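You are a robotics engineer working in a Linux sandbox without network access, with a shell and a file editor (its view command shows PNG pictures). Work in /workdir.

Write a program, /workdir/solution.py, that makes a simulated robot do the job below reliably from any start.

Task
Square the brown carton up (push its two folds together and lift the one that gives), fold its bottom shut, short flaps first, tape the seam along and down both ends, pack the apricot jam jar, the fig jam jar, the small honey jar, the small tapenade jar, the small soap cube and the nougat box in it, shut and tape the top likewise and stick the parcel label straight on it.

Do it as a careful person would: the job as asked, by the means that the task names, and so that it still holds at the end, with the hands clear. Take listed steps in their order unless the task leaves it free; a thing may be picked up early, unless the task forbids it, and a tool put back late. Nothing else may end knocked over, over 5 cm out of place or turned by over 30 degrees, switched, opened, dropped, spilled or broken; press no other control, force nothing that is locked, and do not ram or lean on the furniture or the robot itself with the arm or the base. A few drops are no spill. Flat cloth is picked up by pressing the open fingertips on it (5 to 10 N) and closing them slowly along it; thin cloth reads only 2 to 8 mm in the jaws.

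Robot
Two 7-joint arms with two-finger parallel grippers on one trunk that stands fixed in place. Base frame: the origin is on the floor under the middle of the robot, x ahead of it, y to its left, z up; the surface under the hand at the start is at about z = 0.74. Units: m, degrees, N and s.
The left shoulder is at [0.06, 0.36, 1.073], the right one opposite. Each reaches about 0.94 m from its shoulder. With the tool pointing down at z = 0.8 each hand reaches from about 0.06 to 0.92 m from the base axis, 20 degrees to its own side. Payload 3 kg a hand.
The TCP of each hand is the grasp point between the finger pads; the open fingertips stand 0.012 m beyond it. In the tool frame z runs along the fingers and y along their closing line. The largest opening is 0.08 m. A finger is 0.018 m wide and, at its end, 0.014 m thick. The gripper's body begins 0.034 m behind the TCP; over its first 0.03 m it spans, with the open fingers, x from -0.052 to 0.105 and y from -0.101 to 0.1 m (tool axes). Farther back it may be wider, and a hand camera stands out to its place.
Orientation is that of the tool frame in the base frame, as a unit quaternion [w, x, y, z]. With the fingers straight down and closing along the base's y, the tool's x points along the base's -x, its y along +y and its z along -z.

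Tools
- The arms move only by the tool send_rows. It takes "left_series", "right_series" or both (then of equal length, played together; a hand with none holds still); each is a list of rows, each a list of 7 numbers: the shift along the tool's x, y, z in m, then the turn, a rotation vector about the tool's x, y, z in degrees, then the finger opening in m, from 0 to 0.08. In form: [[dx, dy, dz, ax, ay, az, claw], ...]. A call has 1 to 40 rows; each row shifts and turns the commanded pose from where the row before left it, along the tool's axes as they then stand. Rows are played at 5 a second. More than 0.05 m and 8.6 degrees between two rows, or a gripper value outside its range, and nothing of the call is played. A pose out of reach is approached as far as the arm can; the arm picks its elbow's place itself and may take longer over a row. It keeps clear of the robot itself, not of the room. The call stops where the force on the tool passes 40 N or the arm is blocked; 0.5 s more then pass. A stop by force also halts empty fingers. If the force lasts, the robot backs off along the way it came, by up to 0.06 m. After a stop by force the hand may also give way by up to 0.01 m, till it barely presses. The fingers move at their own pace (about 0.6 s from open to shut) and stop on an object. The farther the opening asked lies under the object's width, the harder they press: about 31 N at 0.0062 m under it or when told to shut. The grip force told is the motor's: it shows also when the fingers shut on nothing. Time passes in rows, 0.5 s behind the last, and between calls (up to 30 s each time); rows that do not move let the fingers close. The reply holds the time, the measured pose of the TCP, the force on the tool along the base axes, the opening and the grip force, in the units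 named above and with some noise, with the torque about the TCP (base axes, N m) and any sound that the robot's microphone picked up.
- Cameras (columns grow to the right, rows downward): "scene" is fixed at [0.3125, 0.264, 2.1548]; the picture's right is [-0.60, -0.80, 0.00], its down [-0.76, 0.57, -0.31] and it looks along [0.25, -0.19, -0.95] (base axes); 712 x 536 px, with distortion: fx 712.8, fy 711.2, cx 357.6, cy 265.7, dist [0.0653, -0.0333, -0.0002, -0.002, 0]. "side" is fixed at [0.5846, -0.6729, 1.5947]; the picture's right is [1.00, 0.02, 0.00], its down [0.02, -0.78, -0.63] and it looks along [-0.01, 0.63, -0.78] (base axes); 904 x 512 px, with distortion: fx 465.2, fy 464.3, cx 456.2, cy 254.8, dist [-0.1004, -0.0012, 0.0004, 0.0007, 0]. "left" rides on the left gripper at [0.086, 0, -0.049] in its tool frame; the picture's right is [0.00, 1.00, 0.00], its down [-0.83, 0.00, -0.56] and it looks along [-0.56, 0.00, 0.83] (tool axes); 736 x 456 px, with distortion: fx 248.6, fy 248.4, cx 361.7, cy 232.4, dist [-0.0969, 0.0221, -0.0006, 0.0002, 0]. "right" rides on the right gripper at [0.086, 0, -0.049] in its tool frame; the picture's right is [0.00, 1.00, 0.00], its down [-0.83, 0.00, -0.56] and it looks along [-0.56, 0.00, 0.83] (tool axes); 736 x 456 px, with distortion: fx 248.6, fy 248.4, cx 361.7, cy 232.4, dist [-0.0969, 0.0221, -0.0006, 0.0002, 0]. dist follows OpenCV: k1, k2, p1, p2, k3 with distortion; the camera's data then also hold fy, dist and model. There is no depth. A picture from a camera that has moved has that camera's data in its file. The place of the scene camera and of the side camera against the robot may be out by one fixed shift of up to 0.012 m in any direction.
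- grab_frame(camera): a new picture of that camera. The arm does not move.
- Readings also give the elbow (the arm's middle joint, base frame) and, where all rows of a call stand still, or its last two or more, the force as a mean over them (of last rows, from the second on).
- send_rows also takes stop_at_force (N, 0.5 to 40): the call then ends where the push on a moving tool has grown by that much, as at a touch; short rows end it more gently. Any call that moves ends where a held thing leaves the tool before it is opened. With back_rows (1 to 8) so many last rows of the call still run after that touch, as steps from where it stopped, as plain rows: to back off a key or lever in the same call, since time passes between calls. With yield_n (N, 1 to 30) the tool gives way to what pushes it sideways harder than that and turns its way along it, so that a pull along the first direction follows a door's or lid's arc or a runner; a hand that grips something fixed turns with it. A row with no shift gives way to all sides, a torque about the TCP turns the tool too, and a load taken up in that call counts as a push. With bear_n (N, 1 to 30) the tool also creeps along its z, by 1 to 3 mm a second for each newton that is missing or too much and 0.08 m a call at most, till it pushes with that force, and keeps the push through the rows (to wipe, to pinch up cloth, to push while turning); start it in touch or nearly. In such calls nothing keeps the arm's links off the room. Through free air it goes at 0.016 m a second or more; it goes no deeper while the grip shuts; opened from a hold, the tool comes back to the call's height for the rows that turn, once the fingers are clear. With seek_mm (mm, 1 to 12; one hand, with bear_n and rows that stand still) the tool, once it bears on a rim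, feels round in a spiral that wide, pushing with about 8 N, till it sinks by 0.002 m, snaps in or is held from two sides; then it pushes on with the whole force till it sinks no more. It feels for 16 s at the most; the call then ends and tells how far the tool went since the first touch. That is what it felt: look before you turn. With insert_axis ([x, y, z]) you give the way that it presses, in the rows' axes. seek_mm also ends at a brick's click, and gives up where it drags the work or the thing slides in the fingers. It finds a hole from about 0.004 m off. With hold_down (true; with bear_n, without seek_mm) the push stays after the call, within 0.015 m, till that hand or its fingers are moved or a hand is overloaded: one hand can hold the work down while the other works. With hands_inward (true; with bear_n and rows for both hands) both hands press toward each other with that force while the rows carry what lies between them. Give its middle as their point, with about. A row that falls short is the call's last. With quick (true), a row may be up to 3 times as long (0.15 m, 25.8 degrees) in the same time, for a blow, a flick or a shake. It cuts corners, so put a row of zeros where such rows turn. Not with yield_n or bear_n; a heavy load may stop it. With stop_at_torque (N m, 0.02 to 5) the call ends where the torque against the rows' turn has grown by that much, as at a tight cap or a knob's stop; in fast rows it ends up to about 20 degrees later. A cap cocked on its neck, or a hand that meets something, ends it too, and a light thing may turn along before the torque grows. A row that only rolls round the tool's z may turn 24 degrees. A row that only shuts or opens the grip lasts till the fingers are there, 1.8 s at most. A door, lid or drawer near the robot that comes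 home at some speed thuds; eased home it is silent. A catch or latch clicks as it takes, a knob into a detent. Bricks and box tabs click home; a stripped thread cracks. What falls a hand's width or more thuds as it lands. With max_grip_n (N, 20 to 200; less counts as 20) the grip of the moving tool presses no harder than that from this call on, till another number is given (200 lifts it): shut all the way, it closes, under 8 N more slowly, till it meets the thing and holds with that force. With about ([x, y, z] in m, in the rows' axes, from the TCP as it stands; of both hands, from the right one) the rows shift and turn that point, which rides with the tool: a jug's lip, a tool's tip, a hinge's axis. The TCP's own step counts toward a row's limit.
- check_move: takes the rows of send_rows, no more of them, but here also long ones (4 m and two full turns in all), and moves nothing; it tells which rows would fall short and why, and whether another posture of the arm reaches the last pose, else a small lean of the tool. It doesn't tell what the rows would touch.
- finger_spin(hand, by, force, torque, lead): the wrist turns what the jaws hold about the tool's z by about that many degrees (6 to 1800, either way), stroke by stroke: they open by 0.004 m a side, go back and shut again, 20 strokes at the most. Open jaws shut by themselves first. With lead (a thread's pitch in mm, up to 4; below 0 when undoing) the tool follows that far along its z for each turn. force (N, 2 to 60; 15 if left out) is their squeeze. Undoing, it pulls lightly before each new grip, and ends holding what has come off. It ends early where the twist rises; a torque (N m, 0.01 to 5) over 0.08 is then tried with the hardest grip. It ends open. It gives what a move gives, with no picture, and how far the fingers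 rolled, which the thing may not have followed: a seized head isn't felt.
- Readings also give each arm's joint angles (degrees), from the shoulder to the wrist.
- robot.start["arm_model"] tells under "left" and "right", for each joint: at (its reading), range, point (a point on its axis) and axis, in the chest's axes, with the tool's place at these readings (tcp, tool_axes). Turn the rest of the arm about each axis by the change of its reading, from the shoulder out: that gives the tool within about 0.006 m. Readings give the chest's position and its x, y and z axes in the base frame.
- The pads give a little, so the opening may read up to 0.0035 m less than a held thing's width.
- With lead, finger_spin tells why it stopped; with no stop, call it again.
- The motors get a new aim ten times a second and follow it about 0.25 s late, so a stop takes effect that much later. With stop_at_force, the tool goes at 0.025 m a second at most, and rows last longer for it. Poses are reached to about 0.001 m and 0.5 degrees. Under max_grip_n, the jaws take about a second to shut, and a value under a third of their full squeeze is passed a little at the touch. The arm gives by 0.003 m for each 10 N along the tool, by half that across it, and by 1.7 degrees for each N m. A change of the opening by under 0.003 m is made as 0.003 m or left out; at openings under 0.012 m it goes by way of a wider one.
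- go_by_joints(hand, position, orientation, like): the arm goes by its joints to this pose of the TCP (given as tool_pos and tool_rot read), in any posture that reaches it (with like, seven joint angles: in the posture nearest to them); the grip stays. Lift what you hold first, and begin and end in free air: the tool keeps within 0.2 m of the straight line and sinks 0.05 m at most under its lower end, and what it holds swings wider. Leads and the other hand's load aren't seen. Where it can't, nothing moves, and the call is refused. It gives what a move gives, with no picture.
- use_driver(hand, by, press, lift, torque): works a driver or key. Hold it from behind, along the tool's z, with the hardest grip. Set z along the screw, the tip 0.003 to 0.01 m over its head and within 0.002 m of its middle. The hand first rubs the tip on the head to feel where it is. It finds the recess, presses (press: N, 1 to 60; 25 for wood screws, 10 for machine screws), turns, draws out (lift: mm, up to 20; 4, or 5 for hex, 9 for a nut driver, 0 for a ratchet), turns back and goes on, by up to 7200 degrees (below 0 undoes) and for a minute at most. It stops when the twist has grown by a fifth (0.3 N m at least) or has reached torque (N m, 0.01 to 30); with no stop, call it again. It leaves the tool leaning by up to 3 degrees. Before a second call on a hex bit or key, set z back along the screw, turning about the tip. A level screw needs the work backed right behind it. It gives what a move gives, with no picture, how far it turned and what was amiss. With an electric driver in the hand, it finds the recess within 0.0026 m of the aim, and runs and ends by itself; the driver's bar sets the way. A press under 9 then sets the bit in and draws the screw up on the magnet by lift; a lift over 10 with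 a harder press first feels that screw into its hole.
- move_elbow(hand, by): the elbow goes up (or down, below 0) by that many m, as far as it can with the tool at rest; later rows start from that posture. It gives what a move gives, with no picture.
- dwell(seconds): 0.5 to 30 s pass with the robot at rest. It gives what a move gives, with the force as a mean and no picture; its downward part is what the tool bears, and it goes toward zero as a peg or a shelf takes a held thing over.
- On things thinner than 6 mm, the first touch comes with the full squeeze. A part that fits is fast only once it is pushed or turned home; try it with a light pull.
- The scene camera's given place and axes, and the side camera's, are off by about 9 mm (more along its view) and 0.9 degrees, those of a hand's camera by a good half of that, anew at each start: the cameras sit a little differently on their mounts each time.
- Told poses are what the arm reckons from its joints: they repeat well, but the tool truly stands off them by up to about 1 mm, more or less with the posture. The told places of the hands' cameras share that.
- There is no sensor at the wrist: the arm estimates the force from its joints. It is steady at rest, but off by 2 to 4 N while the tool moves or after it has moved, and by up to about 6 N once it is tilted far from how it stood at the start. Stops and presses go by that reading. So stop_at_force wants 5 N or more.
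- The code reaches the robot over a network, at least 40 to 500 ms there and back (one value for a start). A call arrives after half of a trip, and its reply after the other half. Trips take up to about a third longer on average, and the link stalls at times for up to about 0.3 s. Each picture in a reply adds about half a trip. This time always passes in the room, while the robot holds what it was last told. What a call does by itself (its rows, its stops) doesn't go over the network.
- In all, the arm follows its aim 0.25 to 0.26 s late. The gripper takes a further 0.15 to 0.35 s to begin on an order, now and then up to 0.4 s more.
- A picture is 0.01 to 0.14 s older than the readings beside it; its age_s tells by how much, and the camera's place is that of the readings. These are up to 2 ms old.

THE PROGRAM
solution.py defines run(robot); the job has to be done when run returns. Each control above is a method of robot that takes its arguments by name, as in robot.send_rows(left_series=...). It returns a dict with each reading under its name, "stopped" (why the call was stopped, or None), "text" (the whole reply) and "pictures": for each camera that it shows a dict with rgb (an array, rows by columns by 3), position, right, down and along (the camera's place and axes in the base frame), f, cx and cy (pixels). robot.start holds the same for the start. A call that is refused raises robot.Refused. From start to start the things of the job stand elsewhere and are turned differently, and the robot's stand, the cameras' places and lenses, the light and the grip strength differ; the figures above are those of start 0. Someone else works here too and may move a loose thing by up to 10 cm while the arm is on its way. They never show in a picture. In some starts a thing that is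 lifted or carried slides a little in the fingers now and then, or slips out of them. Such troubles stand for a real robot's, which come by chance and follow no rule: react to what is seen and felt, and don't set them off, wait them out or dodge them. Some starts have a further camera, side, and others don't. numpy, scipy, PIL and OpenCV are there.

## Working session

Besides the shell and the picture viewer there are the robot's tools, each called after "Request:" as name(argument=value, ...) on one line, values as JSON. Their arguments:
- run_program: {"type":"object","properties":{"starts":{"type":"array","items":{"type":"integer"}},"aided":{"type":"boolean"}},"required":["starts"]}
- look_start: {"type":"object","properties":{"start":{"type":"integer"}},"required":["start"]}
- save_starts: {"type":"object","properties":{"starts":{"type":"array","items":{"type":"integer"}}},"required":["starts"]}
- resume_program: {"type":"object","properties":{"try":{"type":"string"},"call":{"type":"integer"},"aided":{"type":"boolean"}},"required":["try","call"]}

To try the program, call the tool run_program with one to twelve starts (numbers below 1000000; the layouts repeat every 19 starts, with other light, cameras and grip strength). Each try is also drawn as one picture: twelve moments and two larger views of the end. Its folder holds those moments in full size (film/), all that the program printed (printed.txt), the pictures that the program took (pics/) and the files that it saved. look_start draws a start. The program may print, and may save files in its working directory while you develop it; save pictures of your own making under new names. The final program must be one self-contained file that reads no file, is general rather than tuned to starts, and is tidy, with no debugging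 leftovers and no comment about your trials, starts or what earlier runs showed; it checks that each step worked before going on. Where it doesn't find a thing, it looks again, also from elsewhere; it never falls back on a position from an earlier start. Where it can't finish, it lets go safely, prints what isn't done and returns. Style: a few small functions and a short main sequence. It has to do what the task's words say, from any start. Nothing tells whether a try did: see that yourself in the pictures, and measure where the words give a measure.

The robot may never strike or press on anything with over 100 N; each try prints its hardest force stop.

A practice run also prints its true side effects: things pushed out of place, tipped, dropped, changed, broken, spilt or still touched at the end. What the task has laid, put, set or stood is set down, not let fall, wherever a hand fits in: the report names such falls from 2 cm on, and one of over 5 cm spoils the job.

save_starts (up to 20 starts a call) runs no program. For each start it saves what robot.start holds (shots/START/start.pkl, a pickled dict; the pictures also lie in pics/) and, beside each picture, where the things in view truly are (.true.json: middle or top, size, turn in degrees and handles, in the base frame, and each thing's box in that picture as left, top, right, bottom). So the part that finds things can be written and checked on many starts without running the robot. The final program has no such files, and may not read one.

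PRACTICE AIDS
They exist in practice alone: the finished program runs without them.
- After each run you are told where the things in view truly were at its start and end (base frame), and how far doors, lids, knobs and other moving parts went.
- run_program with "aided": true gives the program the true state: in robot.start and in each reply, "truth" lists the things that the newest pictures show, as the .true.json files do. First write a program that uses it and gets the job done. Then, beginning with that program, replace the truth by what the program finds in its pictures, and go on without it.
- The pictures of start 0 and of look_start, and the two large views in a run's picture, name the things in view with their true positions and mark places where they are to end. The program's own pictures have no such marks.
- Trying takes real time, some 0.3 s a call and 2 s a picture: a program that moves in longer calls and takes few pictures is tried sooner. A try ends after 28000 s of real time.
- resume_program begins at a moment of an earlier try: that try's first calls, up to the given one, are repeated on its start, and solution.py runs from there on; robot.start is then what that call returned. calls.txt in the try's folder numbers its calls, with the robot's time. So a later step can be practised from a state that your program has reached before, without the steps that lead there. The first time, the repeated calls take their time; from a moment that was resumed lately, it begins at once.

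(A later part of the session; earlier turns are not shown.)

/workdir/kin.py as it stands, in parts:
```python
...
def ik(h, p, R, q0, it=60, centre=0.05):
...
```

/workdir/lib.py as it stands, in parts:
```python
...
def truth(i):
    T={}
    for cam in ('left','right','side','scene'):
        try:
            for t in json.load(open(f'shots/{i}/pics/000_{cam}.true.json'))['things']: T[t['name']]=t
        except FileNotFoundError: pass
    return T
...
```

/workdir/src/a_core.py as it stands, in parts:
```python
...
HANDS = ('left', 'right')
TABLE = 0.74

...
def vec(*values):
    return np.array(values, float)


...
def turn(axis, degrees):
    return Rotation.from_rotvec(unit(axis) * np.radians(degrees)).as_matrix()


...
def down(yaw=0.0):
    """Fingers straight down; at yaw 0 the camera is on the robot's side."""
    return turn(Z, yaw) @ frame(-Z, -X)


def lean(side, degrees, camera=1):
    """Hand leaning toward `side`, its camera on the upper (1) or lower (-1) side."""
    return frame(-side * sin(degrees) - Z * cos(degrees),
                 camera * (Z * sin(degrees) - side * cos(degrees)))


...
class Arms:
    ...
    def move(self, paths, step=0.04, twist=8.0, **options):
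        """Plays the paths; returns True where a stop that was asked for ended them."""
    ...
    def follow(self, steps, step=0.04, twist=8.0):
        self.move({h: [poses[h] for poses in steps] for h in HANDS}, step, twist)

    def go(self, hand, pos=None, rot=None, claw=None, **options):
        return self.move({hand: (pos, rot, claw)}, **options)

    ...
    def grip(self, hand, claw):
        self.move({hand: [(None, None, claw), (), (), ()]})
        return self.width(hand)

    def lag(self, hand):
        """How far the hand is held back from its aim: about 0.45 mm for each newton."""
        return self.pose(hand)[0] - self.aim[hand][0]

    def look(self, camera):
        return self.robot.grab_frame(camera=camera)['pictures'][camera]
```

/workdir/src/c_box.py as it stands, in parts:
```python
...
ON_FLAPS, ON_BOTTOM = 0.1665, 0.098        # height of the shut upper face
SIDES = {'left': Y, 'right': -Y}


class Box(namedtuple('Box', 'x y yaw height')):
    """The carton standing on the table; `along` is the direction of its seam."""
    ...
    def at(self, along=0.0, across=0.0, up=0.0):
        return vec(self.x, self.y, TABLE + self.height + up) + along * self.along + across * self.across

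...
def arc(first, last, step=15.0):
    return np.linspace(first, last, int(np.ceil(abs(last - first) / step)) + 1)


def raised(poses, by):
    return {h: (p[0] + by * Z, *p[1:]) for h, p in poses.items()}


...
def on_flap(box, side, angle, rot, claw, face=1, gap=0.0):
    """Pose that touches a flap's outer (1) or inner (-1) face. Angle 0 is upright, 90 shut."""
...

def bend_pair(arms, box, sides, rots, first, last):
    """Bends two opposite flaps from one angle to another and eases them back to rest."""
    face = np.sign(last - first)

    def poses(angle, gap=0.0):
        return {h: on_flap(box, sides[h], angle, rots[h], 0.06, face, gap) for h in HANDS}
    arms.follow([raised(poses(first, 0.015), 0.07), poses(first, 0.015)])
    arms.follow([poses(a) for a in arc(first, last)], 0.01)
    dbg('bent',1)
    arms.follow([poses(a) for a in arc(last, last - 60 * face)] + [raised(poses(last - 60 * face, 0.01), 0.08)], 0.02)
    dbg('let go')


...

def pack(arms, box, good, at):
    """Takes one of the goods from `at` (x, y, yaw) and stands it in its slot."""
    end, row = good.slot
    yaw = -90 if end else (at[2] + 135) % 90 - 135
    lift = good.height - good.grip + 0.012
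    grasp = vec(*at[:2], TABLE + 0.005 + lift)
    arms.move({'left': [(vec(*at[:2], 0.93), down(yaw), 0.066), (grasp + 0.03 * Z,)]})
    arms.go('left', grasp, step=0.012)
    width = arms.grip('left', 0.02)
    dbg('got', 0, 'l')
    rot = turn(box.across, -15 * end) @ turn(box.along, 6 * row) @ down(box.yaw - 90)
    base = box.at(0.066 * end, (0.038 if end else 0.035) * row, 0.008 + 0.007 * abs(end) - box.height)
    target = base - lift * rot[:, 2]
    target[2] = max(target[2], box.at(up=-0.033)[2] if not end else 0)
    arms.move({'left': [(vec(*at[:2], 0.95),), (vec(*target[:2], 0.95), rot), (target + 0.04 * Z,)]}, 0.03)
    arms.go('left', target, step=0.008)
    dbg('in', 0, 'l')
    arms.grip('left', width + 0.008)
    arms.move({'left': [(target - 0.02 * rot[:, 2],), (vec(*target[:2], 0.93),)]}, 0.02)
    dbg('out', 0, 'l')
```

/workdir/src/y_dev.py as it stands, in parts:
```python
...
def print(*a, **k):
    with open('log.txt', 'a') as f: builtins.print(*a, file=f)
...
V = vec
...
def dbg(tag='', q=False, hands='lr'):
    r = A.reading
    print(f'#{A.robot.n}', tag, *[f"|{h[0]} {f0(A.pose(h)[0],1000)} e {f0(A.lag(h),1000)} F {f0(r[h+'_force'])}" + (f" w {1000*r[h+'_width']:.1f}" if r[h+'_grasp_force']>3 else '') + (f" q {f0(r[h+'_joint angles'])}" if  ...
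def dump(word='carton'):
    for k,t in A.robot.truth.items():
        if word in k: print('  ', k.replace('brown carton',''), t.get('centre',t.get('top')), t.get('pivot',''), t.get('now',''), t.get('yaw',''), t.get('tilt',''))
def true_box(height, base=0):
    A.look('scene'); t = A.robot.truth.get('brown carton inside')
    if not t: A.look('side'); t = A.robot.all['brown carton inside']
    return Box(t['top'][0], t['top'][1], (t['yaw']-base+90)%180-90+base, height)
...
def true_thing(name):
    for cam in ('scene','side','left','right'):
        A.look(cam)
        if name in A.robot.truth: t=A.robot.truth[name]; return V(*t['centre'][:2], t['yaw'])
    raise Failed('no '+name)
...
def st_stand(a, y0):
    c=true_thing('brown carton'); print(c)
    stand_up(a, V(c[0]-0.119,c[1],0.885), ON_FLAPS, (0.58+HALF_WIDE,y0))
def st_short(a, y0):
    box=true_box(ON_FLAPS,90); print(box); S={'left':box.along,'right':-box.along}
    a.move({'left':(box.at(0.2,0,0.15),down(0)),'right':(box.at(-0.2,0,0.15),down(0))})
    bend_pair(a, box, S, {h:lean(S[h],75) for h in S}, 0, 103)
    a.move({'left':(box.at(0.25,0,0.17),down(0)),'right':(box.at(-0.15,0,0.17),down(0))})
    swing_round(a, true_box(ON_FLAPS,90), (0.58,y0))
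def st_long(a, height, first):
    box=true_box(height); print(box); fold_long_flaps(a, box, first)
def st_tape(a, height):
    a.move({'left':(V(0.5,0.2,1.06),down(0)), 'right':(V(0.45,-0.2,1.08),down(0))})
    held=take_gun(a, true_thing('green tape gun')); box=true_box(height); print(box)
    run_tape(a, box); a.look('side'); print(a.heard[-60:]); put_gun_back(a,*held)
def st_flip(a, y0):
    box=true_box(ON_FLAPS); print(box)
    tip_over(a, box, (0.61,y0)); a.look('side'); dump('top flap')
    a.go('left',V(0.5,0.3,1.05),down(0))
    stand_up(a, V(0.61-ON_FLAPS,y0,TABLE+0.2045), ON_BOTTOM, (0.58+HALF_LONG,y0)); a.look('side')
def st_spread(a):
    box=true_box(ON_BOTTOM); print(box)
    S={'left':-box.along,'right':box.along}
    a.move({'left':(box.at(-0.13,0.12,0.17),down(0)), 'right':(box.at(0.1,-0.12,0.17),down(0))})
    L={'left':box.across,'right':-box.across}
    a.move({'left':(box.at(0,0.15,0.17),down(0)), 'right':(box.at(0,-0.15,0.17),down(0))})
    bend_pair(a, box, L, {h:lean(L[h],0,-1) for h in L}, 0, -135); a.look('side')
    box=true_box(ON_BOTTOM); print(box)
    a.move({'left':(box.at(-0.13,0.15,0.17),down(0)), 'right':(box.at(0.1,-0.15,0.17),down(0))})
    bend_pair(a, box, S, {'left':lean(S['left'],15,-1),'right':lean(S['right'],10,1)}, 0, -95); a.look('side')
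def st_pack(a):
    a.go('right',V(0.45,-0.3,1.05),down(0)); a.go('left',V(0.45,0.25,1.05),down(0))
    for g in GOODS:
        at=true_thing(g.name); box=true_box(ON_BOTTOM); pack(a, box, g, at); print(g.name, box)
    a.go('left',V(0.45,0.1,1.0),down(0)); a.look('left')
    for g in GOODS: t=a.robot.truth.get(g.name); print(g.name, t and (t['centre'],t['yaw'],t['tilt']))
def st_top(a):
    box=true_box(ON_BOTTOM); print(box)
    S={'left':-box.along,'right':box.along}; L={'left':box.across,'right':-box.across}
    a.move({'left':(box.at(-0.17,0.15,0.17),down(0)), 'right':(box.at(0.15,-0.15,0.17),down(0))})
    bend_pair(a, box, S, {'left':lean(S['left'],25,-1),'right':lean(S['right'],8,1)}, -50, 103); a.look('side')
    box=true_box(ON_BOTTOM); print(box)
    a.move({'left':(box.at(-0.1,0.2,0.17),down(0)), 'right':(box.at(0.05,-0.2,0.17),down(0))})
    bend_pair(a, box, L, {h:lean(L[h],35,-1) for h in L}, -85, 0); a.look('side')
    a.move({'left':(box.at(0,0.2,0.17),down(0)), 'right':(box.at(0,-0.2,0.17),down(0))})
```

```bash
cd /workdir && ./L
```

```text
runs/028_start13 09:05:08
Box(x=0.572, y=0.054, yaw=-1.0, height=0.1665)
#171 squeezed |l 491,138,890 e 0,4,0 F 2,13,-1 q -69,-51,105,159,-15,-30,-17 |r 488,-26,891 e 1,-4,1 F -0,-10,4 q 7,16,36,137,-107,41,46 | th 90 BB:90 FB:90 RB:90 in 572,54,900 y179 t90
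#172 rolled |l 594,122,946 e 0,4,-0 F -0,10,-1 q -12,48,44,80,-12,100,-56 |r 594,-41,946 e 1,-3,-0 F 1,-9,-2 q 1,52,39,68,-8,102,-53 | th 90 BB:90 FB:90 RB:90 in 603,41,862 y41 t90
#174 down |l 571,182,1020 e 1,-0,-0 F -1,-1,-1 |r 571,-102,1019 e 1,-0,-1 F 0,-1,-2 | th 90 BB:90 FB:90 RB:90 t90
 right top flap [.481, .04, .945] [.517, .04, .945] .0 
 back top flap [.478, -.031, .843] [.513, -.031, .843] -.5 
#179 pinched |l 499,299,1050 e -1,-1,-0 F 0,-1,-0 q -44,-25,48,139,21,60,-9 |r 469,40,945 e 0,0,0 F 1,3,0 w 2.4 q 24,24,37,137,-124,90,63 | th 90 BB:90 RB:90 in 602,41,843 y-130 t90
#180 above |l 500,300,1050 e -1,-1,-0 F -1,1,-2 q -43,-25,48,139,21,60,-9 |r 681,41,901 e -0,1,-0 F 0,2,-2 w 2.4 q 5,53,40,75,-35,64,-40 | th 90 BB:90 RB:90 RT:-5 in 588,41,758 y0 t90
#181 set |l 499,299,1050 e -1,-1,-0 F -1,0,-2 |r 682,41,882 e 0,1,0 F 0,1,-1 w 2.4 | th 90 BB:90 FB:90 RB:90 t90
Box(x=0.58, y=0.041, yaw=0.0, height=0.098)
#189 bent |l 580,156,817 e -0,-1,1 F -0,2,5 q -28,39,48,122,-47,40,-37 |r 581,-74,818 e 1,0,2 F 0,2,4 q -7,37,36,115,-35,39,-38 | th 90 BB:90 BT:-133 FB:90 FT:-135 RB:90 in 580,42,747 y0 t90
#190 let go |l 580,160,955 e -0,-1,-1 F 2,1,-2 |r 580,-78,955 e 1,1,-0 F 1,1,-2 | th 90 BT:-69 FT:-70 in 580,41,747 y0 t90
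Box(x=0.58, y=0.041, yaw=0.0, height=0.098)
 NOTE 195 ['right hand out of reach, approached as far as the arm can: row 11 (row 11: the arm is stretched; short by .006 m and .0 degrees)']
FAILED a pose was out of reach
#195 abort |l 432,40,877 e 0,0,0 F 3,-2,2 q -87,-12,131,146,-4,15,50 |r 723,41,882 e 0,0,0 F -1,0,3 q 23,75,25,26,-18,89,34 | th 90 BT:-69 LB:90 LT:-61 RB:90 RT:-55 in 580,41,747 y0 t90
```

```bash
cd /workdir && python - <<'EOF'
s=open('src/c_box.py').read()
i=s.index('def pack(')
s=s[:i]+'''def pack(arms, box, good, at):
    """Takes one of the goods from `at` (x, y, yaw) and stands it in its slot."""
    end, row = good.slot
    yaw = -90 if end else (at[2] + 135) % 90 - 135
    held = lean(Y, -10 if row > 0 else 0, -1)       # lifts the camera clear of the left flap
    lift = good.height - good.grip + 0.012
    grasp = vec(*at[:2], TABLE + 0.005 + lift)
    arms.move({'left': [(vec(*at[:2], 0.93), turn(Z, yaw + 90) @ held, 0.066), (grasp + 0.03 * Z,)]})
    arms.go('left', grasp, step=0.012)
    width = arms.grip('left', 0.02)
    dbg('got', 0, 'l')
    tilt = turn(Z, box.yaw) @ turn(Y, -15 * end)    # keeps the outer finger off the end wall
    base = box.at(0.066 * end, 0.003 + 0.033 * row, 0.008 + 0.007 * abs(end) - box.height)
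    target, rot = base + lift * tilt[:, 2], tilt @ held
    if not end:                                     # the hand is as long as the carton and stays above it
        target[2] = box.at(up=-0.033 + 0.003 * (row > 0))[2]
    arms.move({'left': [(vec(*at[:2], 0.95),), (vec(*target[:2], 0.95), rot), (target + 0.04 * Z,)]}, 0.03)
    arms.go('left', target, step=0.008)
    dbg('in', 0, 'l')
    arms.grip('left', width + 0.008)
    arms.move({'left': [(target + 0.02 * tilt[:, 2],), (vec(*target[:2], 0.93),)]}, 0.02)
    dbg('out', 0, 'l')
'''
open('src/c_box.py','w').write(s)
s=open('src/y_dev.py').read()
s=s.replace("0, -135)","0, -148)").replace("lean(S['right'],10,1)}, 0, -95)","lean(S['right'],0,-1)}, 0, -105)").replace("lean(S['right'],8,1)}","lean(S['right'],0,-1)}")
s=s.replace("a.move({'left':(box.at(-0.13,0.15,0.17),down(0)), 'right':(box.at(0.1,-0.15,0.17),down(0))})","a.move({'left':(box.at(-0.13,0.15,0.17),down(0)), 'right':(box.at(0.08,-0.15,0.17),down(90))})")
s=s.replace("'right':(box.at(0.15,-0.15,0.17),down(0))","'right':(box.at(0.13,-0.15,0.17),down(90))")
s=s.replace("'right':(box.at(0.05,-0.2,0.17),down(0))","'right':(box.at(0.05,-0.2,0.17),down(90))")
s=s.replace("    a.move({'left':(box.at(-0.13,0.12,0.17),down(0)), 'right':(box.at(0.1,-0.12,0.17),down(0))})\n","")
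s=s.replace("a.go('right',V(0.45,-0.3,1.05),down(0)); a.go","a.go('right',V(0.6,-0.25,1.05),down(90)); a.go('right',V(0.45,-0.3,1.05),down(0)); a.go")
s=s.replace("0.58+HALF","0.57+HALF").replace("(0.58,y0)","(0.57,y0)")
open('src/y_dev.py','w').write(s)
EOF
cat > e.py <<'EOF'
CALL0=168
def experiment(a):
    st_flip(a,0.04); st_spread(a); st_pack(a)
EOF
./B
```

```text
(no output)
```

Request:
resume_program(try="023_start13", call=168, aided=true)

```text
start 13: the program ran to its end; ended at 336 s after 27 calls; force stops 0; side effects: none; picture: runs/029_start13/film.png
truly, at the start (base frame, m): brown carton middle [0.579, 0.154, 0.741], turned -90.0 degrees; apricot jam jar middle [0.694, 0.478, 0.774], turned -47.0 degrees; brown carton inside top [0.537, 0.154, 0.813], turned -90.0 degrees; fig jam jar middle [0.75, 0.419, 0.774], turned -47.0 degrees; small honey jar middle [0.756, 0.537, 0.774], turned -47.0 degrees; small tapenade jar middle [0.812, 0.477, 0.774], turned -47.0 degrees; small soap cube middle [0.632, 0.42, 0.767], turned -47.0 degrees; nougat box middle [0.688, 0.36, 0.765], turned -47.0 degrees; parcel label middle [0.64, -0.364, 0.815], turned -76.0 degrees; brown carton back top flap middle [0.663, 0.015, 0.75], turned to 0.0 degrees (shut 90.0, open 0.0); brown carton back wall middle [0.58, 0.014, 0.75], turned to 178.0 degrees (shut 90.0, open 0.0); goods tray middle [0.722, 0.449, 0.748], turned -47.0 degrees; green tape gun middle [0.619, -0.202, 0.769], turned -2.0 degrees; brown carton back bottom flap middle [0.497, 0.013, 0.75], turned to 0.0 degrees (shut 90.0, open 0.0); brown carton front top flap middle [0.662, 0.155, 0.741], turned to 0.0 degrees (shut 90.0, open 0.0); brown carton left bottom flap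 middle [0.499, 0.183, 0.747], turned to 0.0 degrees (shut 90.0, open 0.0)
truly, at the end (base frame, m): brown carton middle [0.571, 0.113, 0.789], turned 0.0 degrees; apricot jam jar middle [0.694, 0.478, 0.774], turned -47.0 degrees; brown carton inside top [0.571, 0.041, 0.747], turned 0.0 degrees; fig jam jar middle [0.75, 0.419, 0.774], turned -47.0 degrees; small honey jar middle [0.756, 0.537, 0.774], turned -47.0 degrees; small tapenade jar middle [0.812, 0.477, 0.774], turned -47.0 degrees; small soap cube middle [0.632, 0.42, 0.767], turned -47.0 degrees; nougat box middle [0.688, 0.36, 0.765], turned -47.0 degrees; parcel label middle [0.64, -0.364, 0.815], turned -76.0 degrees; brown carton right top flap middle [0.673, 0.042, 0.868], turned to -0.8 degrees (shut 90.0, open 0.0); brown carton left top flap middle [0.47, 0.041, 0.868], turned to 0.5 degrees (shut 90.0, open 0.0); brown carton back top flap middle [0.572, -0.065, 0.845], turned to -75.7 degrees (shut 90.0, open 0.0); brown carton front top flap middle [0.571, 0.147, 0.845], turned to -76.1 degrees (shut 90.0, open 0.0); brown carton right wall middle [0.673, 0.041, 0.789], turned to 89.7 degrees (shut 90.0, open 0.0); brown carton left wall middle [0.47, 0.041, 0.789], turned to 89.7 degrees (shut 90.0, open 0.0); brown carton back wall middle [0.572, -0.031, 0.789], turned to 90.3 degrees (shut 90.0, open 0.0)
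truly, parts that move: brown carton back top flap turns from 90 (shut) to 0 (open) degrees: 0 at the start, -146 to 0 on the way, -75.7 at the end; brown carton back wall turns from 90 (shut) to 0 (open) degrees: 178 at the start, 90.2 to 178 on the way, 90.3 at the end; brown carton back bottom flap turns from 90 (shut) to 0 (open) degrees: 0 at the start, 0 to 90.2 on the way, 90.1 at the end; brown carton front top flap turns from 90 (shut) to 0 (open) degrees: 0 at the start, -146.5 to 2 on the way, -76.1 at the end; brown carton left bottom flap turns from 90 (shut) to 0 (open) degrees: 0 at the start, 0 to 90 on the way, 89.9 at the end; brown carton front bottom flap turns from 90 (shut) to 0 (open) degrees: 90.3 at the start, 90.2 to 90.3 on the way, 90.2 at the end; brown carton right bottom flap turns from 90 (shut) to 0 (open) degrees: 90 at the start, 89.9 to 90 on the way, 89.9 at the end; brown carton right wall turns from 90 (shut) to 0 (open) degrees: 89.8 at the start, 89.7 to 89.8 on the way, 89.7 at the end
```

```bash
cd /workdir && ./L | tail -n +10
```

```text
#181 set |l 500,299,1049 e 0,-1,-1 F -1,-1,-1 |r 671,41,881 e -0,1,-0 F 0,0,-2 w 2.7 | th 90 BB:90 FB:90 RB:90 t90
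Box(x=0.571, y=0.041, yaw=0.0, height=0.098)
#188 bent |l 571,150,808 e 0,1,0 F -1,4,2 q -30,43,51,122,-53,42,-33 |r 572,-68,808 e 1,-1,1 F 0,-2,3 q -7,38,37,116,-37,38,-36 | th 90 BB:90 BT:-146 FB:90 FT:-146 LB:90 RB:90 in 571,42,747 y0 t90
#189 let go |l 570,166,942 e -1,0,-0 F 0,0,-2 |r 571,-84,943 e -0,0,1 F -0,1,-1 | th 90 BB:90 BT:-76 FB:90 FT:-76 in 571,41,747 y0 t90
Box(x=0.571, y=0.041, yaw=0.0, height=0.098)
 NOTE 193 ['left hand out of reach, approached as far as the arm can: row 12 (row 12: the arm would meet the other arm; short by .008 m and 1.0 degrees)']
FAILED a pose was out of reach
#193 abort |l 493,49,978 e 0,0,0 F 1,1,-0 q -89,-1,126,136,-14,33,48 |r 647,42,970 e 0,0,0 F 1,2,-1 q -8,54,63,81,-48,74,-122 | th 90 BT:-76 FT:-76 in 571,41,747 y0 t90
```

```bash
cd /workdir && python - <<'EOF'
s=open('src/c_box.py').read()
s=s.replace('''def bend_pair(arms, box, sides, rots, first, last):
    """Bends two opposite flaps from one angle to another and eases them back to rest."""
    face = np.sign(last - first)

    def poses(angle, gap=0.0):
        return {h: on_flap(box, sides[h], angle, rots[h], 0.06, face, gap) for h in HANDS}
''','''def bend_pair(arms, box, left, first, last, leans, camera=-1):
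    """Bends two opposite flaps, the left hand's toward `left`, to an angle and eases them back to rest.

    `leans` holds how far each hand leans outward at a flap that is spread and at one that is upright.
    """
    face = np.sign(last - first)

    def poses(angle, gap=0.0):
        return {h: on_flap(box, s, angle, lean(s, np.interp(angle, (-50, 0), tilts), camera), 0.06, face, gap)
                for h, s, tilts in zip(HANDS, (left, -left), leans)}
''')
open('src/c_box.py','w').write(s)
s=open('src/y_dev.py').read()
s=s.replace("bend_pair(a, box, S, {h:lean(S[h],75) for h in S}, 0, 103)","bend_pair(a, box, box.along, 0, 103, [(75,75)]*2, 1)")
s=s.replace("bend_pair(a, box, L, {h:lean(L[h],0,-1) for h in L}, 0, -148)","bend_pair(a, box, box.across, 0, -148, [(0,5)]*2)")
s=s.replace("bend_pair(a, box, S, {'left':lean(S['left'],15,-1),'right':lean(S['right'],0,-1)}, 0, -105)","bend_pair(a, box, -box.along, 0, -100, ENDS)")
s=s.replace("bend_pair(a, box, S, {'left':lean(S['left'],25,-1),'right':lean(S['right'],0,-1)}, -50, 103)","bend_pair(a, box, -box.along, -45, 103, ENDS)")
s=s.replace("bend_pair(a, box, L, {h:lean(L[h],35,-1) for h in L}, -85, 0)","bend_pair(a, box, box.across, -80, 0, [(35,35)]*2)")
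s+="ENDS=[(10,28),(0,14)]\n"
s=s.replace("def st_spread(a):","def st_spread(a,skip=0):").replace("    bend_pair(a, box, box.across, 0, -148","    if not skip: bend_pair(a, box, box.across, 0, -148")
open('src/y_dev.py','w').write(s)
EOF
cat > e.py <<'EOF'
CALL0=190
def experiment(a):
    st_spread(a,1); st_pack(a)
EOF
./B
```

```text
(no output)
```

Request:
resume_program(try="029_start13", call=189, aided=true)

```text
start 13: the program ran to its end; ended at 466 s after 68 calls; force stops 0; side effects: none; picture: runs/030_start13/film.png
truly, at the start (base frame, m): brown carton middle [0.579, 0.154, 0.741], turned -90.0 degrees; apricot jam jar middle [0.694, 0.478, 0.774], turned -47.0 degrees; brown carton inside top [0.537, 0.154, 0.813], turned -90.0 degrees; fig jam jar middle [0.75, 0.419, 0.774], turned -47.0 degrees; small honey jar middle [0.756, 0.537, 0.774], turned -47.0 degrees; small tapenade jar middle [0.812, 0.477, 0.774], turned -47.0 degrees; small soap cube middle [0.632, 0.42, 0.767], turned -47.0 degrees; nougat box middle [0.688, 0.36, 0.765], turned -47.0 degrees; parcel label middle [0.64, -0.364, 0.815], turned -76.0 degrees; brown carton back top flap middle [0.663, 0.015, 0.75], turned to 0.0 degrees (shut 90.0, open 0.0); brown carton back wall middle [0.58, 0.014, 0.75], turned to 178.0 degrees (shut 90.0, open 0.0); goods tray middle [0.722, 0.449, 0.748], turned -47.0 degrees; green tape gun middle [0.619, -0.202, 0.769], turned -2.0 degrees; brown carton back bottom flap middle [0.497, 0.013, 0.75], turned to 0.0 degrees (shut 90.0, open 0.0); brown carton front top flap middle [0.662, 0.155, 0.741], turned to 0.0 degrees (shut 90.0, open 0.0); brown carton left bottom flap middle [0.499, 0.183, 0.747], turned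 to 0.0 degrees (shut 90.0, open 0.0)
truly, at the end (base frame, m): brown carton middle [0.573, 0.113, 0.789], turned 0.0 degrees; apricot jam jar middle [0.641, 0.012, 0.775], turned -45.0 degrees; brown carton inside top [0.573, 0.041, 0.747], turned 0.0 degrees; fig jam jar middle [0.642, 0.077, 0.775], turned -45.0 degrees; small honey jar middle [0.505, 0.012, 0.775], turned -45.0 degrees; small tapenade jar middle [0.505, 0.079, 0.775], turned -46.0 degrees; small soap cube middle [0.573, 0.012, 0.765], turned -90.0 degrees; nougat box middle [0.574, 0.078, 0.763], turned -90.0 degrees; parcel label middle [0.64, -0.364, 0.815], turned -76.0 degrees; brown carton left top flap middle [0.444, 0.042, 0.856], turned to -50.1 degrees (shut 90.0, open 0.0); brown carton front top flap middle [0.573, 0.147, 0.845], turned to -76.0 degrees (shut 90.0, open 0.0); brown carton left wall middle [0.471, 0.042, 0.789], turned to 89.7 degrees (shut 90.0, open 0.0); brown carton back top flap middle [0.573, -0.065, 0.845], turned to -75.6 degrees (shut 90.0, open 0.0); brown carton left bottom flap middle [0.507, 0.041, 0.745], turned to 89.7 degrees (shut 90.0, open 0.0); brown carton back wall middle [0.573, -0.03, 0.789], turned to 90.3 degrees (shut 90.0, open 0.0); brown carton front bottom flap middle [0.573, 0.077, 0.742], turned to 90.1 degrees (shut 90.0, open 0.0)
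truly, parts that move: brown carton back top flap turns from 90 (shut) to 0 (open) degrees: 0 at the start, -146 to 0 on the way, -75.6 at the end; brown carton back wall turns from 90 (shut) to 0 (open) degrees: 178 at the start, 90.2 to 178 on the way, 90.3 at the end; brown carton back bottom flap turns from 90 (shut) to 0 (open) degrees: 0 at the start, 0 to 90.2 on the way, 90 at the end; brown carton front top flap turns from 90 (shut) to 0 (open) degrees: 0 at the start, -146.5 to 2 on the way, -76 at the end; brown carton left bottom flap turns from 90 (shut) to 0 (open) degrees: 0 at the start, 0 to 90 on the way, 89.7 at the end; brown carton front bottom flap turns from 90 (shut) to 0 (open) degrees: 90.3 at the start, 90.1 to 90.3 on the way, 90.1 at the end; brown carton right bottom flap turns from 90 (shut) to 0 (open) degrees: 90 at the start, 89.8 to 90 on the way, 89.8 at the end; brown carton right wall turns from 90 (shut) to 0 (open) degrees: 89.8 at the start, 89.7 to 89.8 on the way, 89.7 at the end
```

```bash
cd /workdir && ./L
```

```text
runs/030_start13 09:15:06
Box(x=0.571, y=0.041, yaw=0.0, height=0.098)
Box(x=0.571, y=0.041, yaw=0.0, height=0.098)
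#197 bent |l 414,41,838 e -0,0,1 F -0,-0,2 q -72,-28,123,143,46,21,13 |r 725,41,839 e -1,-0,-1 F 1,3,3 q 6,70,47,57,-47,70,-132 | th 90 LB:90 LT:-99 RB:90 RT:-101 in 573,41,747 y0 t90
#198 let go |l 448,41,979 e 1,-0,-0 F -0,-0,-1 |r 694,41,977 e 0,-0,-2 F 1,3,-1 | th 90 BT:-76 FT:-76 LT:-50 RT:-51 in 573,41,747 y0 t90
#207 got |l 695,476,796 e 1,-2,-2 F -1,-0,0 w 40.5 | th 90 BT:-76 FT:-76 LT:-50 in 573,41,747 y0 t90
#209 in |l 625,9,805 e -0,-2,-1 F -0,1,-2 w 40.5 | th 90 BB:90 BT:-76 FB:90 RB:90 RT:-51 in 573,41,747 y0 t90
#211 out |l 625,10,929 e 0,-0,-1 F -0,0,-2 | th 90 BB:90 BT:-76 FT:-76 RB:90 RT:-51 in 573,41,747 y0 t90
apricot jam jar Box(x=0.573, y=0.041, yaw=0.0, height=0.098)
#216 got |l 750,417,796 e 0,-2,-2 F -1,-1,0 w 40.5 | th 90 BT:-76 FT:-76 RT:-51 in 573,41,747 y0 t90
#218 in |l 625,76,805 e -1,-1,-1 F 0,-1,0 w 40.5 | th 90 BB:90 FB:90 FT:-76 RB:90 RT:-52 in 573,41,747 y0 t90
#220 out |l 625,77,929 e -0,-0,-1 F 2,-1,-1 | th 90 BT:-76 FB:90 FT:-76 RB:90 RT:-51 in 573,41,747 y0 t90
fig jam jar Box(x=0.573, y=0.041, yaw=0.0, height=0.098)
#225 got |l 757,536,795 e 1,-1,-3 F -0,1,2 w 40.5 | th 90 BT:-76 LT:-50 in 573,41,747 y0 t90
#227 in |l 520,11,806 e -1,-0,-0 F -0,1,-1 w 40.5 | th 90 BB:90 BT:-76 FB:90 LB:90 LT:-50 in 573,41,747 y0 t90
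#229 out |l 521,11,930 e -0,-0,-0 F -0,0,-1 | th 90 BB:90 BT:-76 FT:-76 LB:90 LT:-50 in 573,41,747 y0 t90
small honey jar Box(x=0.573, y=0.041, yaw=0.0, height=0.098)
#234 got |l 813,475,795 e 1,-2,-3 F -0,0,-1 w 40.5 | th 90 BT:-76 FT:-76 LT:-50 in 573,41,747 y0 t90
#236 in |l 520,77,805 e -0,-0,-1 F -0,-2,-1 w 40.5 | th 90 BB:90 FB:90 FT:-76 LB:90 LT:-51 in 573,41,747 y0 t90
#238 out |l 521,78,928 e 0,1,-2 F 0,0,-1 | th 90 BT:-76 FB:90 FT:-76 LB:90 LT:-50 in 573,41,747 y0 t90
small tapenade jar Box(x=0.573, y=0.041, yaw=0.0, height=0.098)
#243 got |l 632,420,786 e 0,-0,-2 F -1,0,-1 w 45.6 | BT:-76 FB:90 FT:-76 RB:90 in 573,41,747 y0 t90
#245 in |l 573,12,804 e -0,1,-1 F -2,1,1 w 45.6 | th 90 BB:90 BT:-76 FB:90 LB:90 RB:90 in 573,41,747 y0 t90
#247 out |l 573,11,929 e -0,0,-1 F -1,-0,-1 | th 90 BT:-76 FT:-76 LT:-50 RT:-51 in 573,41,747 y0 t90
small soap cube Box(x=0.573, y=0.041, yaw=0.0, height=0.098)
#252 got |l 688,359,782 e 0,-1,-3 F -1,0,-1 w 49.5 | th 90 BT:-76 FB:90 FT:-76 RB:90 RT:-51 in 573,41,747 y0 t90
#254 in |l 573,77,807 e 0,-0,-1 F -0,-0,1 w 49.5 | th 90 BB:90 FB:90 FT:-76 LB:90 RB:90 in 573,41,747 y0 t90
#256 out |l 573,78,929 e 0,1,-1 F -0,0,-2 | th 90 BT:-76 FT:-76 LT:-50 RT:-51 in 573,41,747 y0 t90
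nougat box Box(x=0.573, y=0.041, yaw=0.0, height=0.098)
apricot jam jar ([.641, .012, .775], -45.0, 0)
fig jam jar ([.642, .077, .775], -45.0, 0)
small honey jar ([.505, .012, .775], -45.0, 0)
small tapenade jar ([.505, .079, .775], -46.0, 0)
small soap cube ([.573, .012, .765], -90.0, 0)
nougat box ([.574, .078, .763], -90.0, 0)
```

```bash
cd /workdir && tail -2 runs/030*/calls.txt; cat > e.py <<'EOF'
CALL0=256
def experiment(a):
    st_top(a); st_long(a, ON_BOTTOM, -50); st_tape(a, ON_BOTTOM)
    box=true_box(ON_BOTTOM)
    a.go('left',box.at(-0.2,0,0.1),down(0)); a.look('left'); a.go('left',box.at(-0.1,0.3,0.2),down(0))
    a.go('right',box.at(0.1,-0.1,0.2),down(90));a.go('right',box.at(0.13,0,0.1),down(179)); a.look('right'); a.go('right',box.at(0.1,-0.1,0.2),down(90))
    t=true_thing('parcel label'); a.go('right',V(t[0]-0.08,t[1],0.93),down(0)); a.look('right'); dump('label'); dump('feed'); print(a.robot.truth['parcel label'])
    a.go('right',V(t[0]-0.12,t[1],0.87),lean(-X,20,-1)); a.look('right'); a.look('side')
EOF
./B
```

```text
256 466.2 s send_rows
257 466.3 s grab_frame
```

Request:
resume_program(try="030_start13", call=256, aided=true)

```text
start 13: the program ran to its end; ended at 544 s after 35 calls; force stops 1, the hardest at 49 N; side effects: pc gun is still touched; pc carton back top is still touched; pc carton front top is still touched; picture: runs/031_start13/film.png
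truly, at the start (base frame, m): brown carton middle [0.579, 0.154, 0.741], turned -90.0 degrees; apricot jam jar middle [0.694, 0.478, 0.774], turned -47.0 degrees; brown carton inside top [0.537, 0.154, 0.813], turned -90.0 degrees; fig jam jar middle [0.75, 0.419, 0.774], turned -47.0 degrees; small honey jar middle [0.756, 0.537, 0.774], turned -47.0 degrees; small tapenade jar middle [0.812, 0.477, 0.774], turned -47.0 degrees; small soap cube middle [0.632, 0.42, 0.767], turned -47.0 degrees; nougat box middle [0.688, 0.36, 0.765], turned -47.0 degrees; parcel label middle [0.64, -0.364, 0.815], turned -76.0 degrees; brown carton back top flap middle [0.663, 0.015, 0.75], turned to 0.0 degrees (shut 90.0, open 0.0); brown carton back wall middle [0.58, 0.014, 0.75], turned to 178.0 degrees (shut 90.0, open 0.0); goods tray middle [0.722, 0.449, 0.748], turned -47.0 degrees; green tape gun middle [0.619, -0.202, 0.769], turned -2.0 degrees; brown carton back bottom flap middle [0.497, 0.013, 0.75], turned to 0.0 degrees (shut 90.0, open 0.0); brown carton front top flap middle [0.662, 0.155, 0.741], turned to 0.0 degrees (shut 90.0, open 0.0); brown carton left bottom flap middle [0.499, 0.183, 0.747], turned to 0.0 degrees (shut 90.0, open 0.0)
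truly, at the end (base frame, m): brown carton middle [0.573, 0.113, 0.789], turned 0.0 degrees; apricot jam jar middle [0.641, 0.012, 0.775], turned -45.0 degrees; brown carton inside top [0.573, 0.041, 0.747], turned 0.0 degrees; fig jam jar middle [0.642, 0.077, 0.775], turned -45.0 degrees; small honey jar middle [0.505, 0.011, 0.775], turned -45.0 degrees; small tapenade jar middle [0.505, 0.079, 0.775], turned -46.0 degrees; small soap cube middle [0.573, 0.012, 0.765], turned -90.0 degrees; nougat box middle [0.574, 0.078, 0.763], turned -90.0 degrees; parcel label middle [0.64, -0.364, 0.815], turned -76.0 degrees; brown carton left top flap middle [0.504, 0.041, 0.847], turned to 67.0 degrees (shut 90.0, open 0.0); green tape gun middle [0.781, -0.077, 1.051], turned 179.0 degrees; brown carton front top flap middle [0.573, 0.108, 0.872], turned to 6.8 degrees (shut 90.0, open 0.0); brown carton back top flap middle [0.573, -0.027, 0.872], turned to 6.2 degrees (shut 90.0, open 0.0); brown carton left wall middle [0.471, 0.041, 0.789], turned to 89.7 degrees (shut 90.0, open 0.0); brown carton back wall middle [0.573, -0.031, 0.789], turned to 90.3 degrees (shut 90.0, open 0.0); brown carton left bottom flap middle [0.507, 0.041, 0.745], turned to 89.7 degrees (shut 90.0, open 0.0)
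truly, parts that move: brown carton back top flap turns from 90 (shut) to 0 (open) degrees: 0 at the start, -75.7 to 90.3 on the way, 6.2 at the end; brown carton back wall turns from 90 (shut) to 0 (open) degrees: 178 at the start, 90.3 to 178 on the way, 90.3 at the end; brown carton back bottom flap turns from 90 (shut) to 0 (open) degrees: 0 at the start, 0 to 90.1 on the way, 90 at the end; brown carton front top flap turns from 90 (shut) to 0 (open) degrees: 0 at the start, -76.1 to 90.3 on the way, 6.8 at the end; brown carton left bottom flap turns from 90 (shut) to 0 (open) degrees: 0 at the start, 0 to 89.9 on the way, 89.7 at the end; brown carton left top flap turns from 90 (shut) to 0 (open) degrees: 0.5 at the start, -98.7 to 101.4 on the way, 67 at the end; brown carton right top flap turns from 90 (shut) to 0 (open) degrees: -0.8 at the start, -100.8 to 99.3 on the way, 64.6 at the end; brown carton front bottom flap turns from 90 (shut) to 0 (open) degrees: 90.2 at the start, 90 to 90.2 on the way, 90 at the end
```

```bash
cd /workdir && ./L
```

```text
runs/031_start13 09:21:42
Box(x=0.573, y=0.041, yaw=0.0, height=0.098)
#260 bent |l 506,40,843 e -1,-1,0 F 1,1,6 q -8,28,43,131,-90,30,109 |r 636,41,843 e -1,0,1 F 0,0,3 q -4,71,62,72,-50,79,-125 | th 90 LB:90 LT:101 RB:90 RT:99 in 573,41,747 y0 t90
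#261 let go |l 489,41,970 e -0,-0,-1 F -1,-0,-4 |r 655,40,972 e -1,-1,0 F 0,1,-2 | th 90 BT:-76 FT:-76 LT:51 RT:49 in 573,41,747 y0 t90
Box(x=0.573, y=0.041, yaw=0.0, height=0.098)
#266 bent |l 573,127,899 e 0,-1,-2 F 2,1,-2 q -0,17,20,128,52,36,-116 |r 572,-47,900 e -1,-0,-0 F 0,-1,1 q -42,52,67,126,-32,24,-50 | th 90 BB:90 FB:90 LT:51 RT:49 in 573,41,747 y0 t90
#267 let go |l 574,186,935 e 1,-2,-1 F 0,1,-4 |r 572,-105,936 e -1,0,-0 F -0,1,-0 | th 90 BB:90 BT:-27 FB:90 FT:-25 LT:51 RT:49 in 573,41,747 y0 t90
Box(x=0.573, y=0.041, yaw=0.0, height=0.098)
#273 held |l 573,52,848 e 0,-2,1 F -1,1,4 q 14,26,16,122,26,25,94 |r 532,-98,856 e -1,1,-0 F 0,-2,2 q -52,57,66,133,53,25,39 | th 90 BB:90 BT:-27 FT:-25 LT:90 RT:90 t90
#274 right |l 573,52,848 e 0,-2,0 F -1,1,3 |r 532,-6,869 e -1,1,0 F -1,-2,4 | th 90 BB:90 BT:60 FT:-25 LT:91 RT:91 t90
#277 left |l 573,88,869 e 0,-2,0 F 2,2,1 |r 532,-7,869 e -1,1,0 F -0,-2,3 | th 90 BB:90 BT:60 FT:61 LB:90 LT:88 RT:88 t90
#278 both |l 574,81,850 e 1,-2,3 F 0,2,9 |r 532,1,850 e -1,2,3 F -1,-2,11 | th 90 BB:90 BT:90 FT:90 LB:90 LT:90 RT:90 t90
#279 rest |l 573,124,952 e 0,-1,-2 F 1,1,-4 |r 532,-42,953 e -1,1,-1 F 0,0,1 | th 90 BB:90 BT:6 FT:7 LT:67 RT:65 t90
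#284 gun |l 501,199,1058 e 1,-1,-2 F 0,-0,-0 |r 574,-213,769 e -1,1,0 F 0,0,2 w 21.9 | th 90 BB:90 BT:6 FT:7 LB:90 LT:67 RB:90 t90
Box(x=0.573, y=0.041, yaw=0.0, height=0.098)
 STOP 289 stopped in row 11 (left hand): the force on the tool passed its limit 
FAILED stopped in row 11 (left hand): the force on the tool passed its limit at 49 N (the readings are from after the stop); the commanded pose is now the measured one
#289 abort |l 504,40,883 e 0,0,0 F -3,2,6 q -2,18,37,134,-81,25,104 |r 772,-77,1100 e -0,2,-0 F 2,0,-4 w 21.9 q -142,-49,133,81,121,103,75 | th 90 BB:90 BT:6 FT:7 LB:90 LT:67 RT:65 t90
```

```bash
cd /workdir && python - <<'EOF'
from kin import *
import builtins,kin
kin.print=builtins.print
for h,s in (('left',1),('right',-1)):
    q,e=ik(h,V(0.45,0.28*s,1.08),down(0),[-10*s,-10,0,138,0,50,-10*s],200,0.0); builtins.print(q.round(),e)
EOF
python - <<'EOF'
s=open('/workdir/src/a_core.py').read()
s=s.replace('''    def lag(self''','''    def home(self):
        """Brings both hands up and back, and the arms into their usual posture."""
        spots = {h: vec(0.45, 0.28 * s[1], 1.08) for h, s in SIDES.items()}
        paths = {h: [(spots[h], lean(s, 0, -1))] if self.aim[h][1][0, 0] > 0.5 else [] for h, s in SIDES.items()}
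        self.move({h: paths[h] + [(spots[h], down())] for h in HANDS})
        for hand, side in SIDES.items():
            usual = vec(-12 * side[1], -24, 0, 146, 0, 58, -12 * side[1])
            if np.abs(self.reading[hand + '_joint angles'] - usual).max() > 45:
                self.reading = self.robot.go_by_joints(hand=hand, position=spots[hand].tolist(),
                                                       orientation=[0, 0, 1, 0], like=usual.tolist())
                dbg('posture '+hand,1)

    def lag(self''').replace("TABLE = 0.74","SIDES = {'left': Y, 'right': -Y}\nTABLE = 0.74")
open('/workdir/src/a_core.py','w').write(s)
s=open('/workdir/src/c_box.py').read()
s=s.replace("SIDES = {'left': Y, 'right': -Y}\n","")
open('/workdir/src/c_box.py','w').write(s)
s=open('/workdir/src/y_dev.py').read()
s=s.replace("-45, 103, ENDS); a.look('side')","-50, 116, ENDS); a.home()").replace("0, 103, [(75","0, 118, [(75")
s=s.replace("    a.move({'left':(box.at(-0.1,0.2,0.17),down(0)), 'right':(box.at(0.05,-0.2,0.17),down(90))})\n","")
s=s.replace("""[(35,35)]*2); a.look('side')
    a.move({'left':(box.at(0,0.2,0.17),down(0)), 'right':(box.at(0,-0.2,0.17),down(0))})""","[(35,35)]*2); a.home()")
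s=s.replace("    a.move({'left':(V(0.5,0.2,1.06),down(0)), 'right':(V(0.45,-0.2,1.08),down(0))})\n    held","    a.home()\n    held")
open('/workdir/src/y_dev.py','w').write(s)
EOF
sed -i 's/ON_BOTTOM, -50/ON_BOTTOM, -30/' e.py; ./B
```

```text
[ -0. -27.  11. 144.   6.  63.   7.] 2.9870557792223704e-16
[ 11. -27.   1. 144.   0.  62.  11.] 2.3342538621642507e-16
```

Request:
resume_program(try="030_start13", call=256, aided=true)

```text
start 13: the program ran to its end; ended at 550 s after 32 calls; force stops 1, the hardest at 58 N; side effects: pc gun is still touched; pc carton back top is still touched; pc carton front top is still touched; picture: runs/032_start13/film.png
truly, at the start (base frame, m): brown carton middle [0.579, 0.154, 0.741], turned -90.0 degrees; apricot jam jar middle [0.694, 0.478, 0.774], turned -47.0 degrees; brown carton inside top [0.537, 0.154, 0.813], turned -90.0 degrees; fig jam jar middle [0.75, 0.419, 0.774], turned -47.0 degrees; small honey jar middle [0.756, 0.537, 0.774], turned -47.0 degrees; small tapenade jar middle [0.812, 0.477, 0.774], turned -47.0 degrees; small soap cube middle [0.632, 0.42, 0.767], turned -47.0 degrees; nougat box middle [0.688, 0.36, 0.765], turned -47.0 degrees; parcel label middle [0.64, -0.364, 0.815], turned -76.0 degrees; brown carton back top flap middle [0.663, 0.015, 0.75], turned to 0.0 degrees (shut 90.0, open 0.0); brown carton back wall middle [0.58, 0.014, 0.75], turned to 178.0 degrees (shut 90.0, open 0.0); goods tray middle [0.722, 0.449, 0.748], turned -47.0 degrees; green tape gun middle [0.619, -0.202, 0.769], turned -2.0 degrees; brown carton back bottom flap middle [0.497, 0.013, 0.75], turned to 0.0 degrees (shut 90.0, open 0.0); brown carton front top flap middle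 [0.662, 0.155, 0.741], turned to 0.0 degrees (shut 90.0, open 0.0); brown carton left bottom flap middle [0.499, 0.183, 0.747], turned to 0.0 degrees (shut 90.0, open 0.0)
truly, at the end (base frame, m): brown carton middle [0.573, 0.113, 0.789], turned 0.0 degrees; apricot jam jar middle [0.641, 0.011, 0.775], turned -45.0 degrees; brown carton inside top [0.573, 0.041, 0.747], turned 0.0 degrees; fig jam jar middle [0.642, 0.077, 0.775], turned -45.0 degrees; small honey jar middle [0.505, 0.012, 0.775], turned -45.0 degrees; small tapenade jar middle [0.505, 0.079, 0.775], turned -46.0 degrees; small soap cube middle [0.573, 0.012, 0.765], turned -90.0 degrees; nougat box middle [0.574, 0.078, 0.763], turned -90.0 degrees; parcel label middle [0.64, -0.364, 0.815], turned -76.0 degrees; brown carton left top flap middle [0.506, 0.041, 0.842], turned to 74.3 degrees (shut 90.0, open 0.0); green tape gun middle [0.78, -0.077, 1.052], turned -180.0 degrees; brown carton back top flap middle [0.573, -0.025, 0.871], turned to 9.2 degrees (shut 90.0, open 0.0); brown carton left wall middle [0.471, 0.042, 0.789], turned to 89.7 degrees (shut 90.0, open 0.0); brown carton front top flap middle [0.573, 0.106, 0.871], turned to 10.0 degrees (shut 90.0, open 0.0); brown carton back wall middle [0.573, -0.031, 0.789], turned to 90.3 degrees (shut 90.0, open 0.0); brown carton left bottom flap middle [0.507, 0.041, 0.745], turned to 89.7 degrees (shut 90.0, open 0.0)
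truly, parts that move: brown carton back top flap turns from 90 (shut) to 0 (open) degrees: 0 at the start, -75.6 to 90.3 on the way, 9.2 at the end; brown carton back wall turns from 90 (shut) to 0 (open) degrees: 178 at the start, 90.3 to 178 on the way, 90.3 at the end; brown carton back bottom flap turns from 90 (shut) to 0 (open) degrees: 0 at the start, 0 to 90 on the way, 90 at the end; brown carton front top flap turns from 90 (shut) to 0 (open) degrees: 0 at the start, -76 to 90.3 on the way, 10 at the end; brown carton left bottom flap turns from 90 (shut) to 0 (open) degrees: 0 at the start, 0 to 89.7 on the way, 89.7 at the end; brown carton left top flap turns from 90 (shut) to 0 (open) degrees: -50.1 at the start, -50.1 to 113.6 on the way, 74.3 at the end; brown carton left wall turns from 90 (shut) to 0 (open) degrees: 89.7 at the start, 89.7 to 89.7 on the way, 89.7 at the end; brown carton front bottom flap turns from 90 (shut) to 0 (open) degrees: 90.1 at the start, 90 to 90.1 on the way, 90 at the end
```

```bash
cd /workdir && ./L
```

```text
runs/032_start13 09:26:11
Box(x=0.573, y=0.041, yaw=0.0, height=0.098)
#260 bent |l 506,40,835 e 0,-1,1 F 2,0,4 q -3,27,37,131,-90,28,110 |r 637,41,836 e -1,0,2 F -2,1,3 q -4,71,62,72,-50,79,-125 | th 90 LB:90 LT:114 RB:90 RT:112 in 573,41,747 y0 t90
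#261 let go |l 495,40,959 e -1,-1,-1 F 2,2,-1 |r 647,41,962 e -1,0,0 F -1,0,-0 | th 90 BT:-76 FT:-76 LT:58 RT:57 in 573,41,747 y0 t90
#263 posture right |l 450,279,1080 e 1,-1,-0 F 1,1,-1 q -4,-27,15,144,8,63,5 |r 450,-280,1080 e -0,0,0 F 1,-0,1 q 11,-27,0,144,0,62,11 | th 90 BT:-76 FT:-76 LT:58 RT:57 in 573,41,747 y0 t90
Box(x=0.573, y=0.041, yaw=0.0, height=0.098)
#266 bent |l 573,126,900 e 0,-2,-0 F 0,3,-2 q 15,16,4,128,57,39,-118 |r 572,-46,900 e -0,0,0 F 0,-1,0 q 34,20,-7,122,62,38,-113 | th 90 BB:90 FB:90 FT:2 LT:58 RT:57 in 573,41,747 y0 t90
#267 let go |l 573,186,936 e -0,-2,-1 F 1,-0,-2 |r 573,-105,936 e -0,0,-1 F 0,-1,-2 | th 90 BT:-28 FB:90 FT:-27 LT:58 RT:57 in 573,41,747 y0 t90
Box(x=0.573, y=0.041, yaw=0.0, height=0.098)
#271 held |l 573,51,849 e -0,-3,1 F 2,1,2 q 9,27,21,123,21,24,98 |r 533,-88,877 e -0,1,1 F -1,-1,1 q 7,24,6,130,92,64,27 | th 90 BB:90 BT:-28 FB:90 FT:-27 LT:90 RT:90 in 573,41,747 y0 t90
#272 right |l 572,51,848 e -0,-3,1 F 2,-1,2 |r 532,-6,869 e -1,2,1 F 1,-2,3 | th 90 BT:60 FB:90 FT:-27 LT:90 RT:90 in 573,41,747 y0 t90
#275 left |l 572,87,869 e -1,-3,1 F 2,2,2 |r 532,-6,869 e -1,2,1 F -0,-2,4 | th 90 BT:60 FB:90 FT:61 LT:88 RT:88 in 573,41,747 y0 t90
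#276 both |l 573,80,850 e -0,-3,3 F 1,1,9 |r 533,1,850 e 0,2,3 F 1,-1,10 | th 90 BT:90 FB:90 FT:90 LT:90 RT:90 in 573,41,747 y0 t90
#277 rest |l 573,122,954 e -0,-3,-0 F 0,-0,-5 |r 533,-42,954 e -0,1,-0 F 0,-0,-0 | th 90 BT:14 FT:14 LT:78 RT:78 in 573,41,747 y0 t90
#282 gun |l 450,278,1080 e -0,-2,-0 F -0,-0,0 |r 574,-214,769 e -0,1,0 F 1,-0,-0 w 21.9 | th 90 BB:90 BT:14 LB:90 RB:90 in 573,41,747 y0 t90
Box(x=0.573, y=0.041, yaw=0.0, height=0.098)
 STOP 286 stopped in row 12 (left hand): the force on the tool passed its limit 
FAILED stopped in row 12 (left hand): the force on the tool passed its limit at 58 N (the readings are from after the stop); the commanded pose is now the measured one
#286 abort |l 501,37,881 e 0,0,0 F -3,0,10 q -85,-25,126,142,-2,2,49 |r 772,-79,1100 e 0,-0,-0 F 2,-2,-6 w 21.9 q -6,41,18,80,84,77,70 | th 90 BT:9 FT:10 LB:90 LT:75 in 573,41,747 y0 t90
```

```bash
cd /workdir && cat > e.py <<'EOF'
CALL0=256
def experiment(a):
    box=Box(x=0.573, y=0.041, yaw=0.0, height=0.098); a.home()
    def poses(angle,gap=0): return {h:on_flap(box,s,angle,lean(s,35,-1),0.06,1,gap) for h,s in SIDES.items()}
    a.follow([raised(poses(-80,0.015),0.07),poses(-80,0.015)]); cur=-80
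    for top,wait in ((-30,0),(0,0),(0,10),(45,0),(90,0),(90,3),(90,15),(110,0)):
        a.follow([poses(t) for t in arc(cur,top)],0.01)
        if wait: a.robot.dwell(seconds=wait)
        dbg(('at',top,wait))
        cur=max(-80,top-85)
        a.follow([poses(t) for t in arc(top,cur)],0.015); dbg('rest')
EOF
./B
```

```text
(no output)
```

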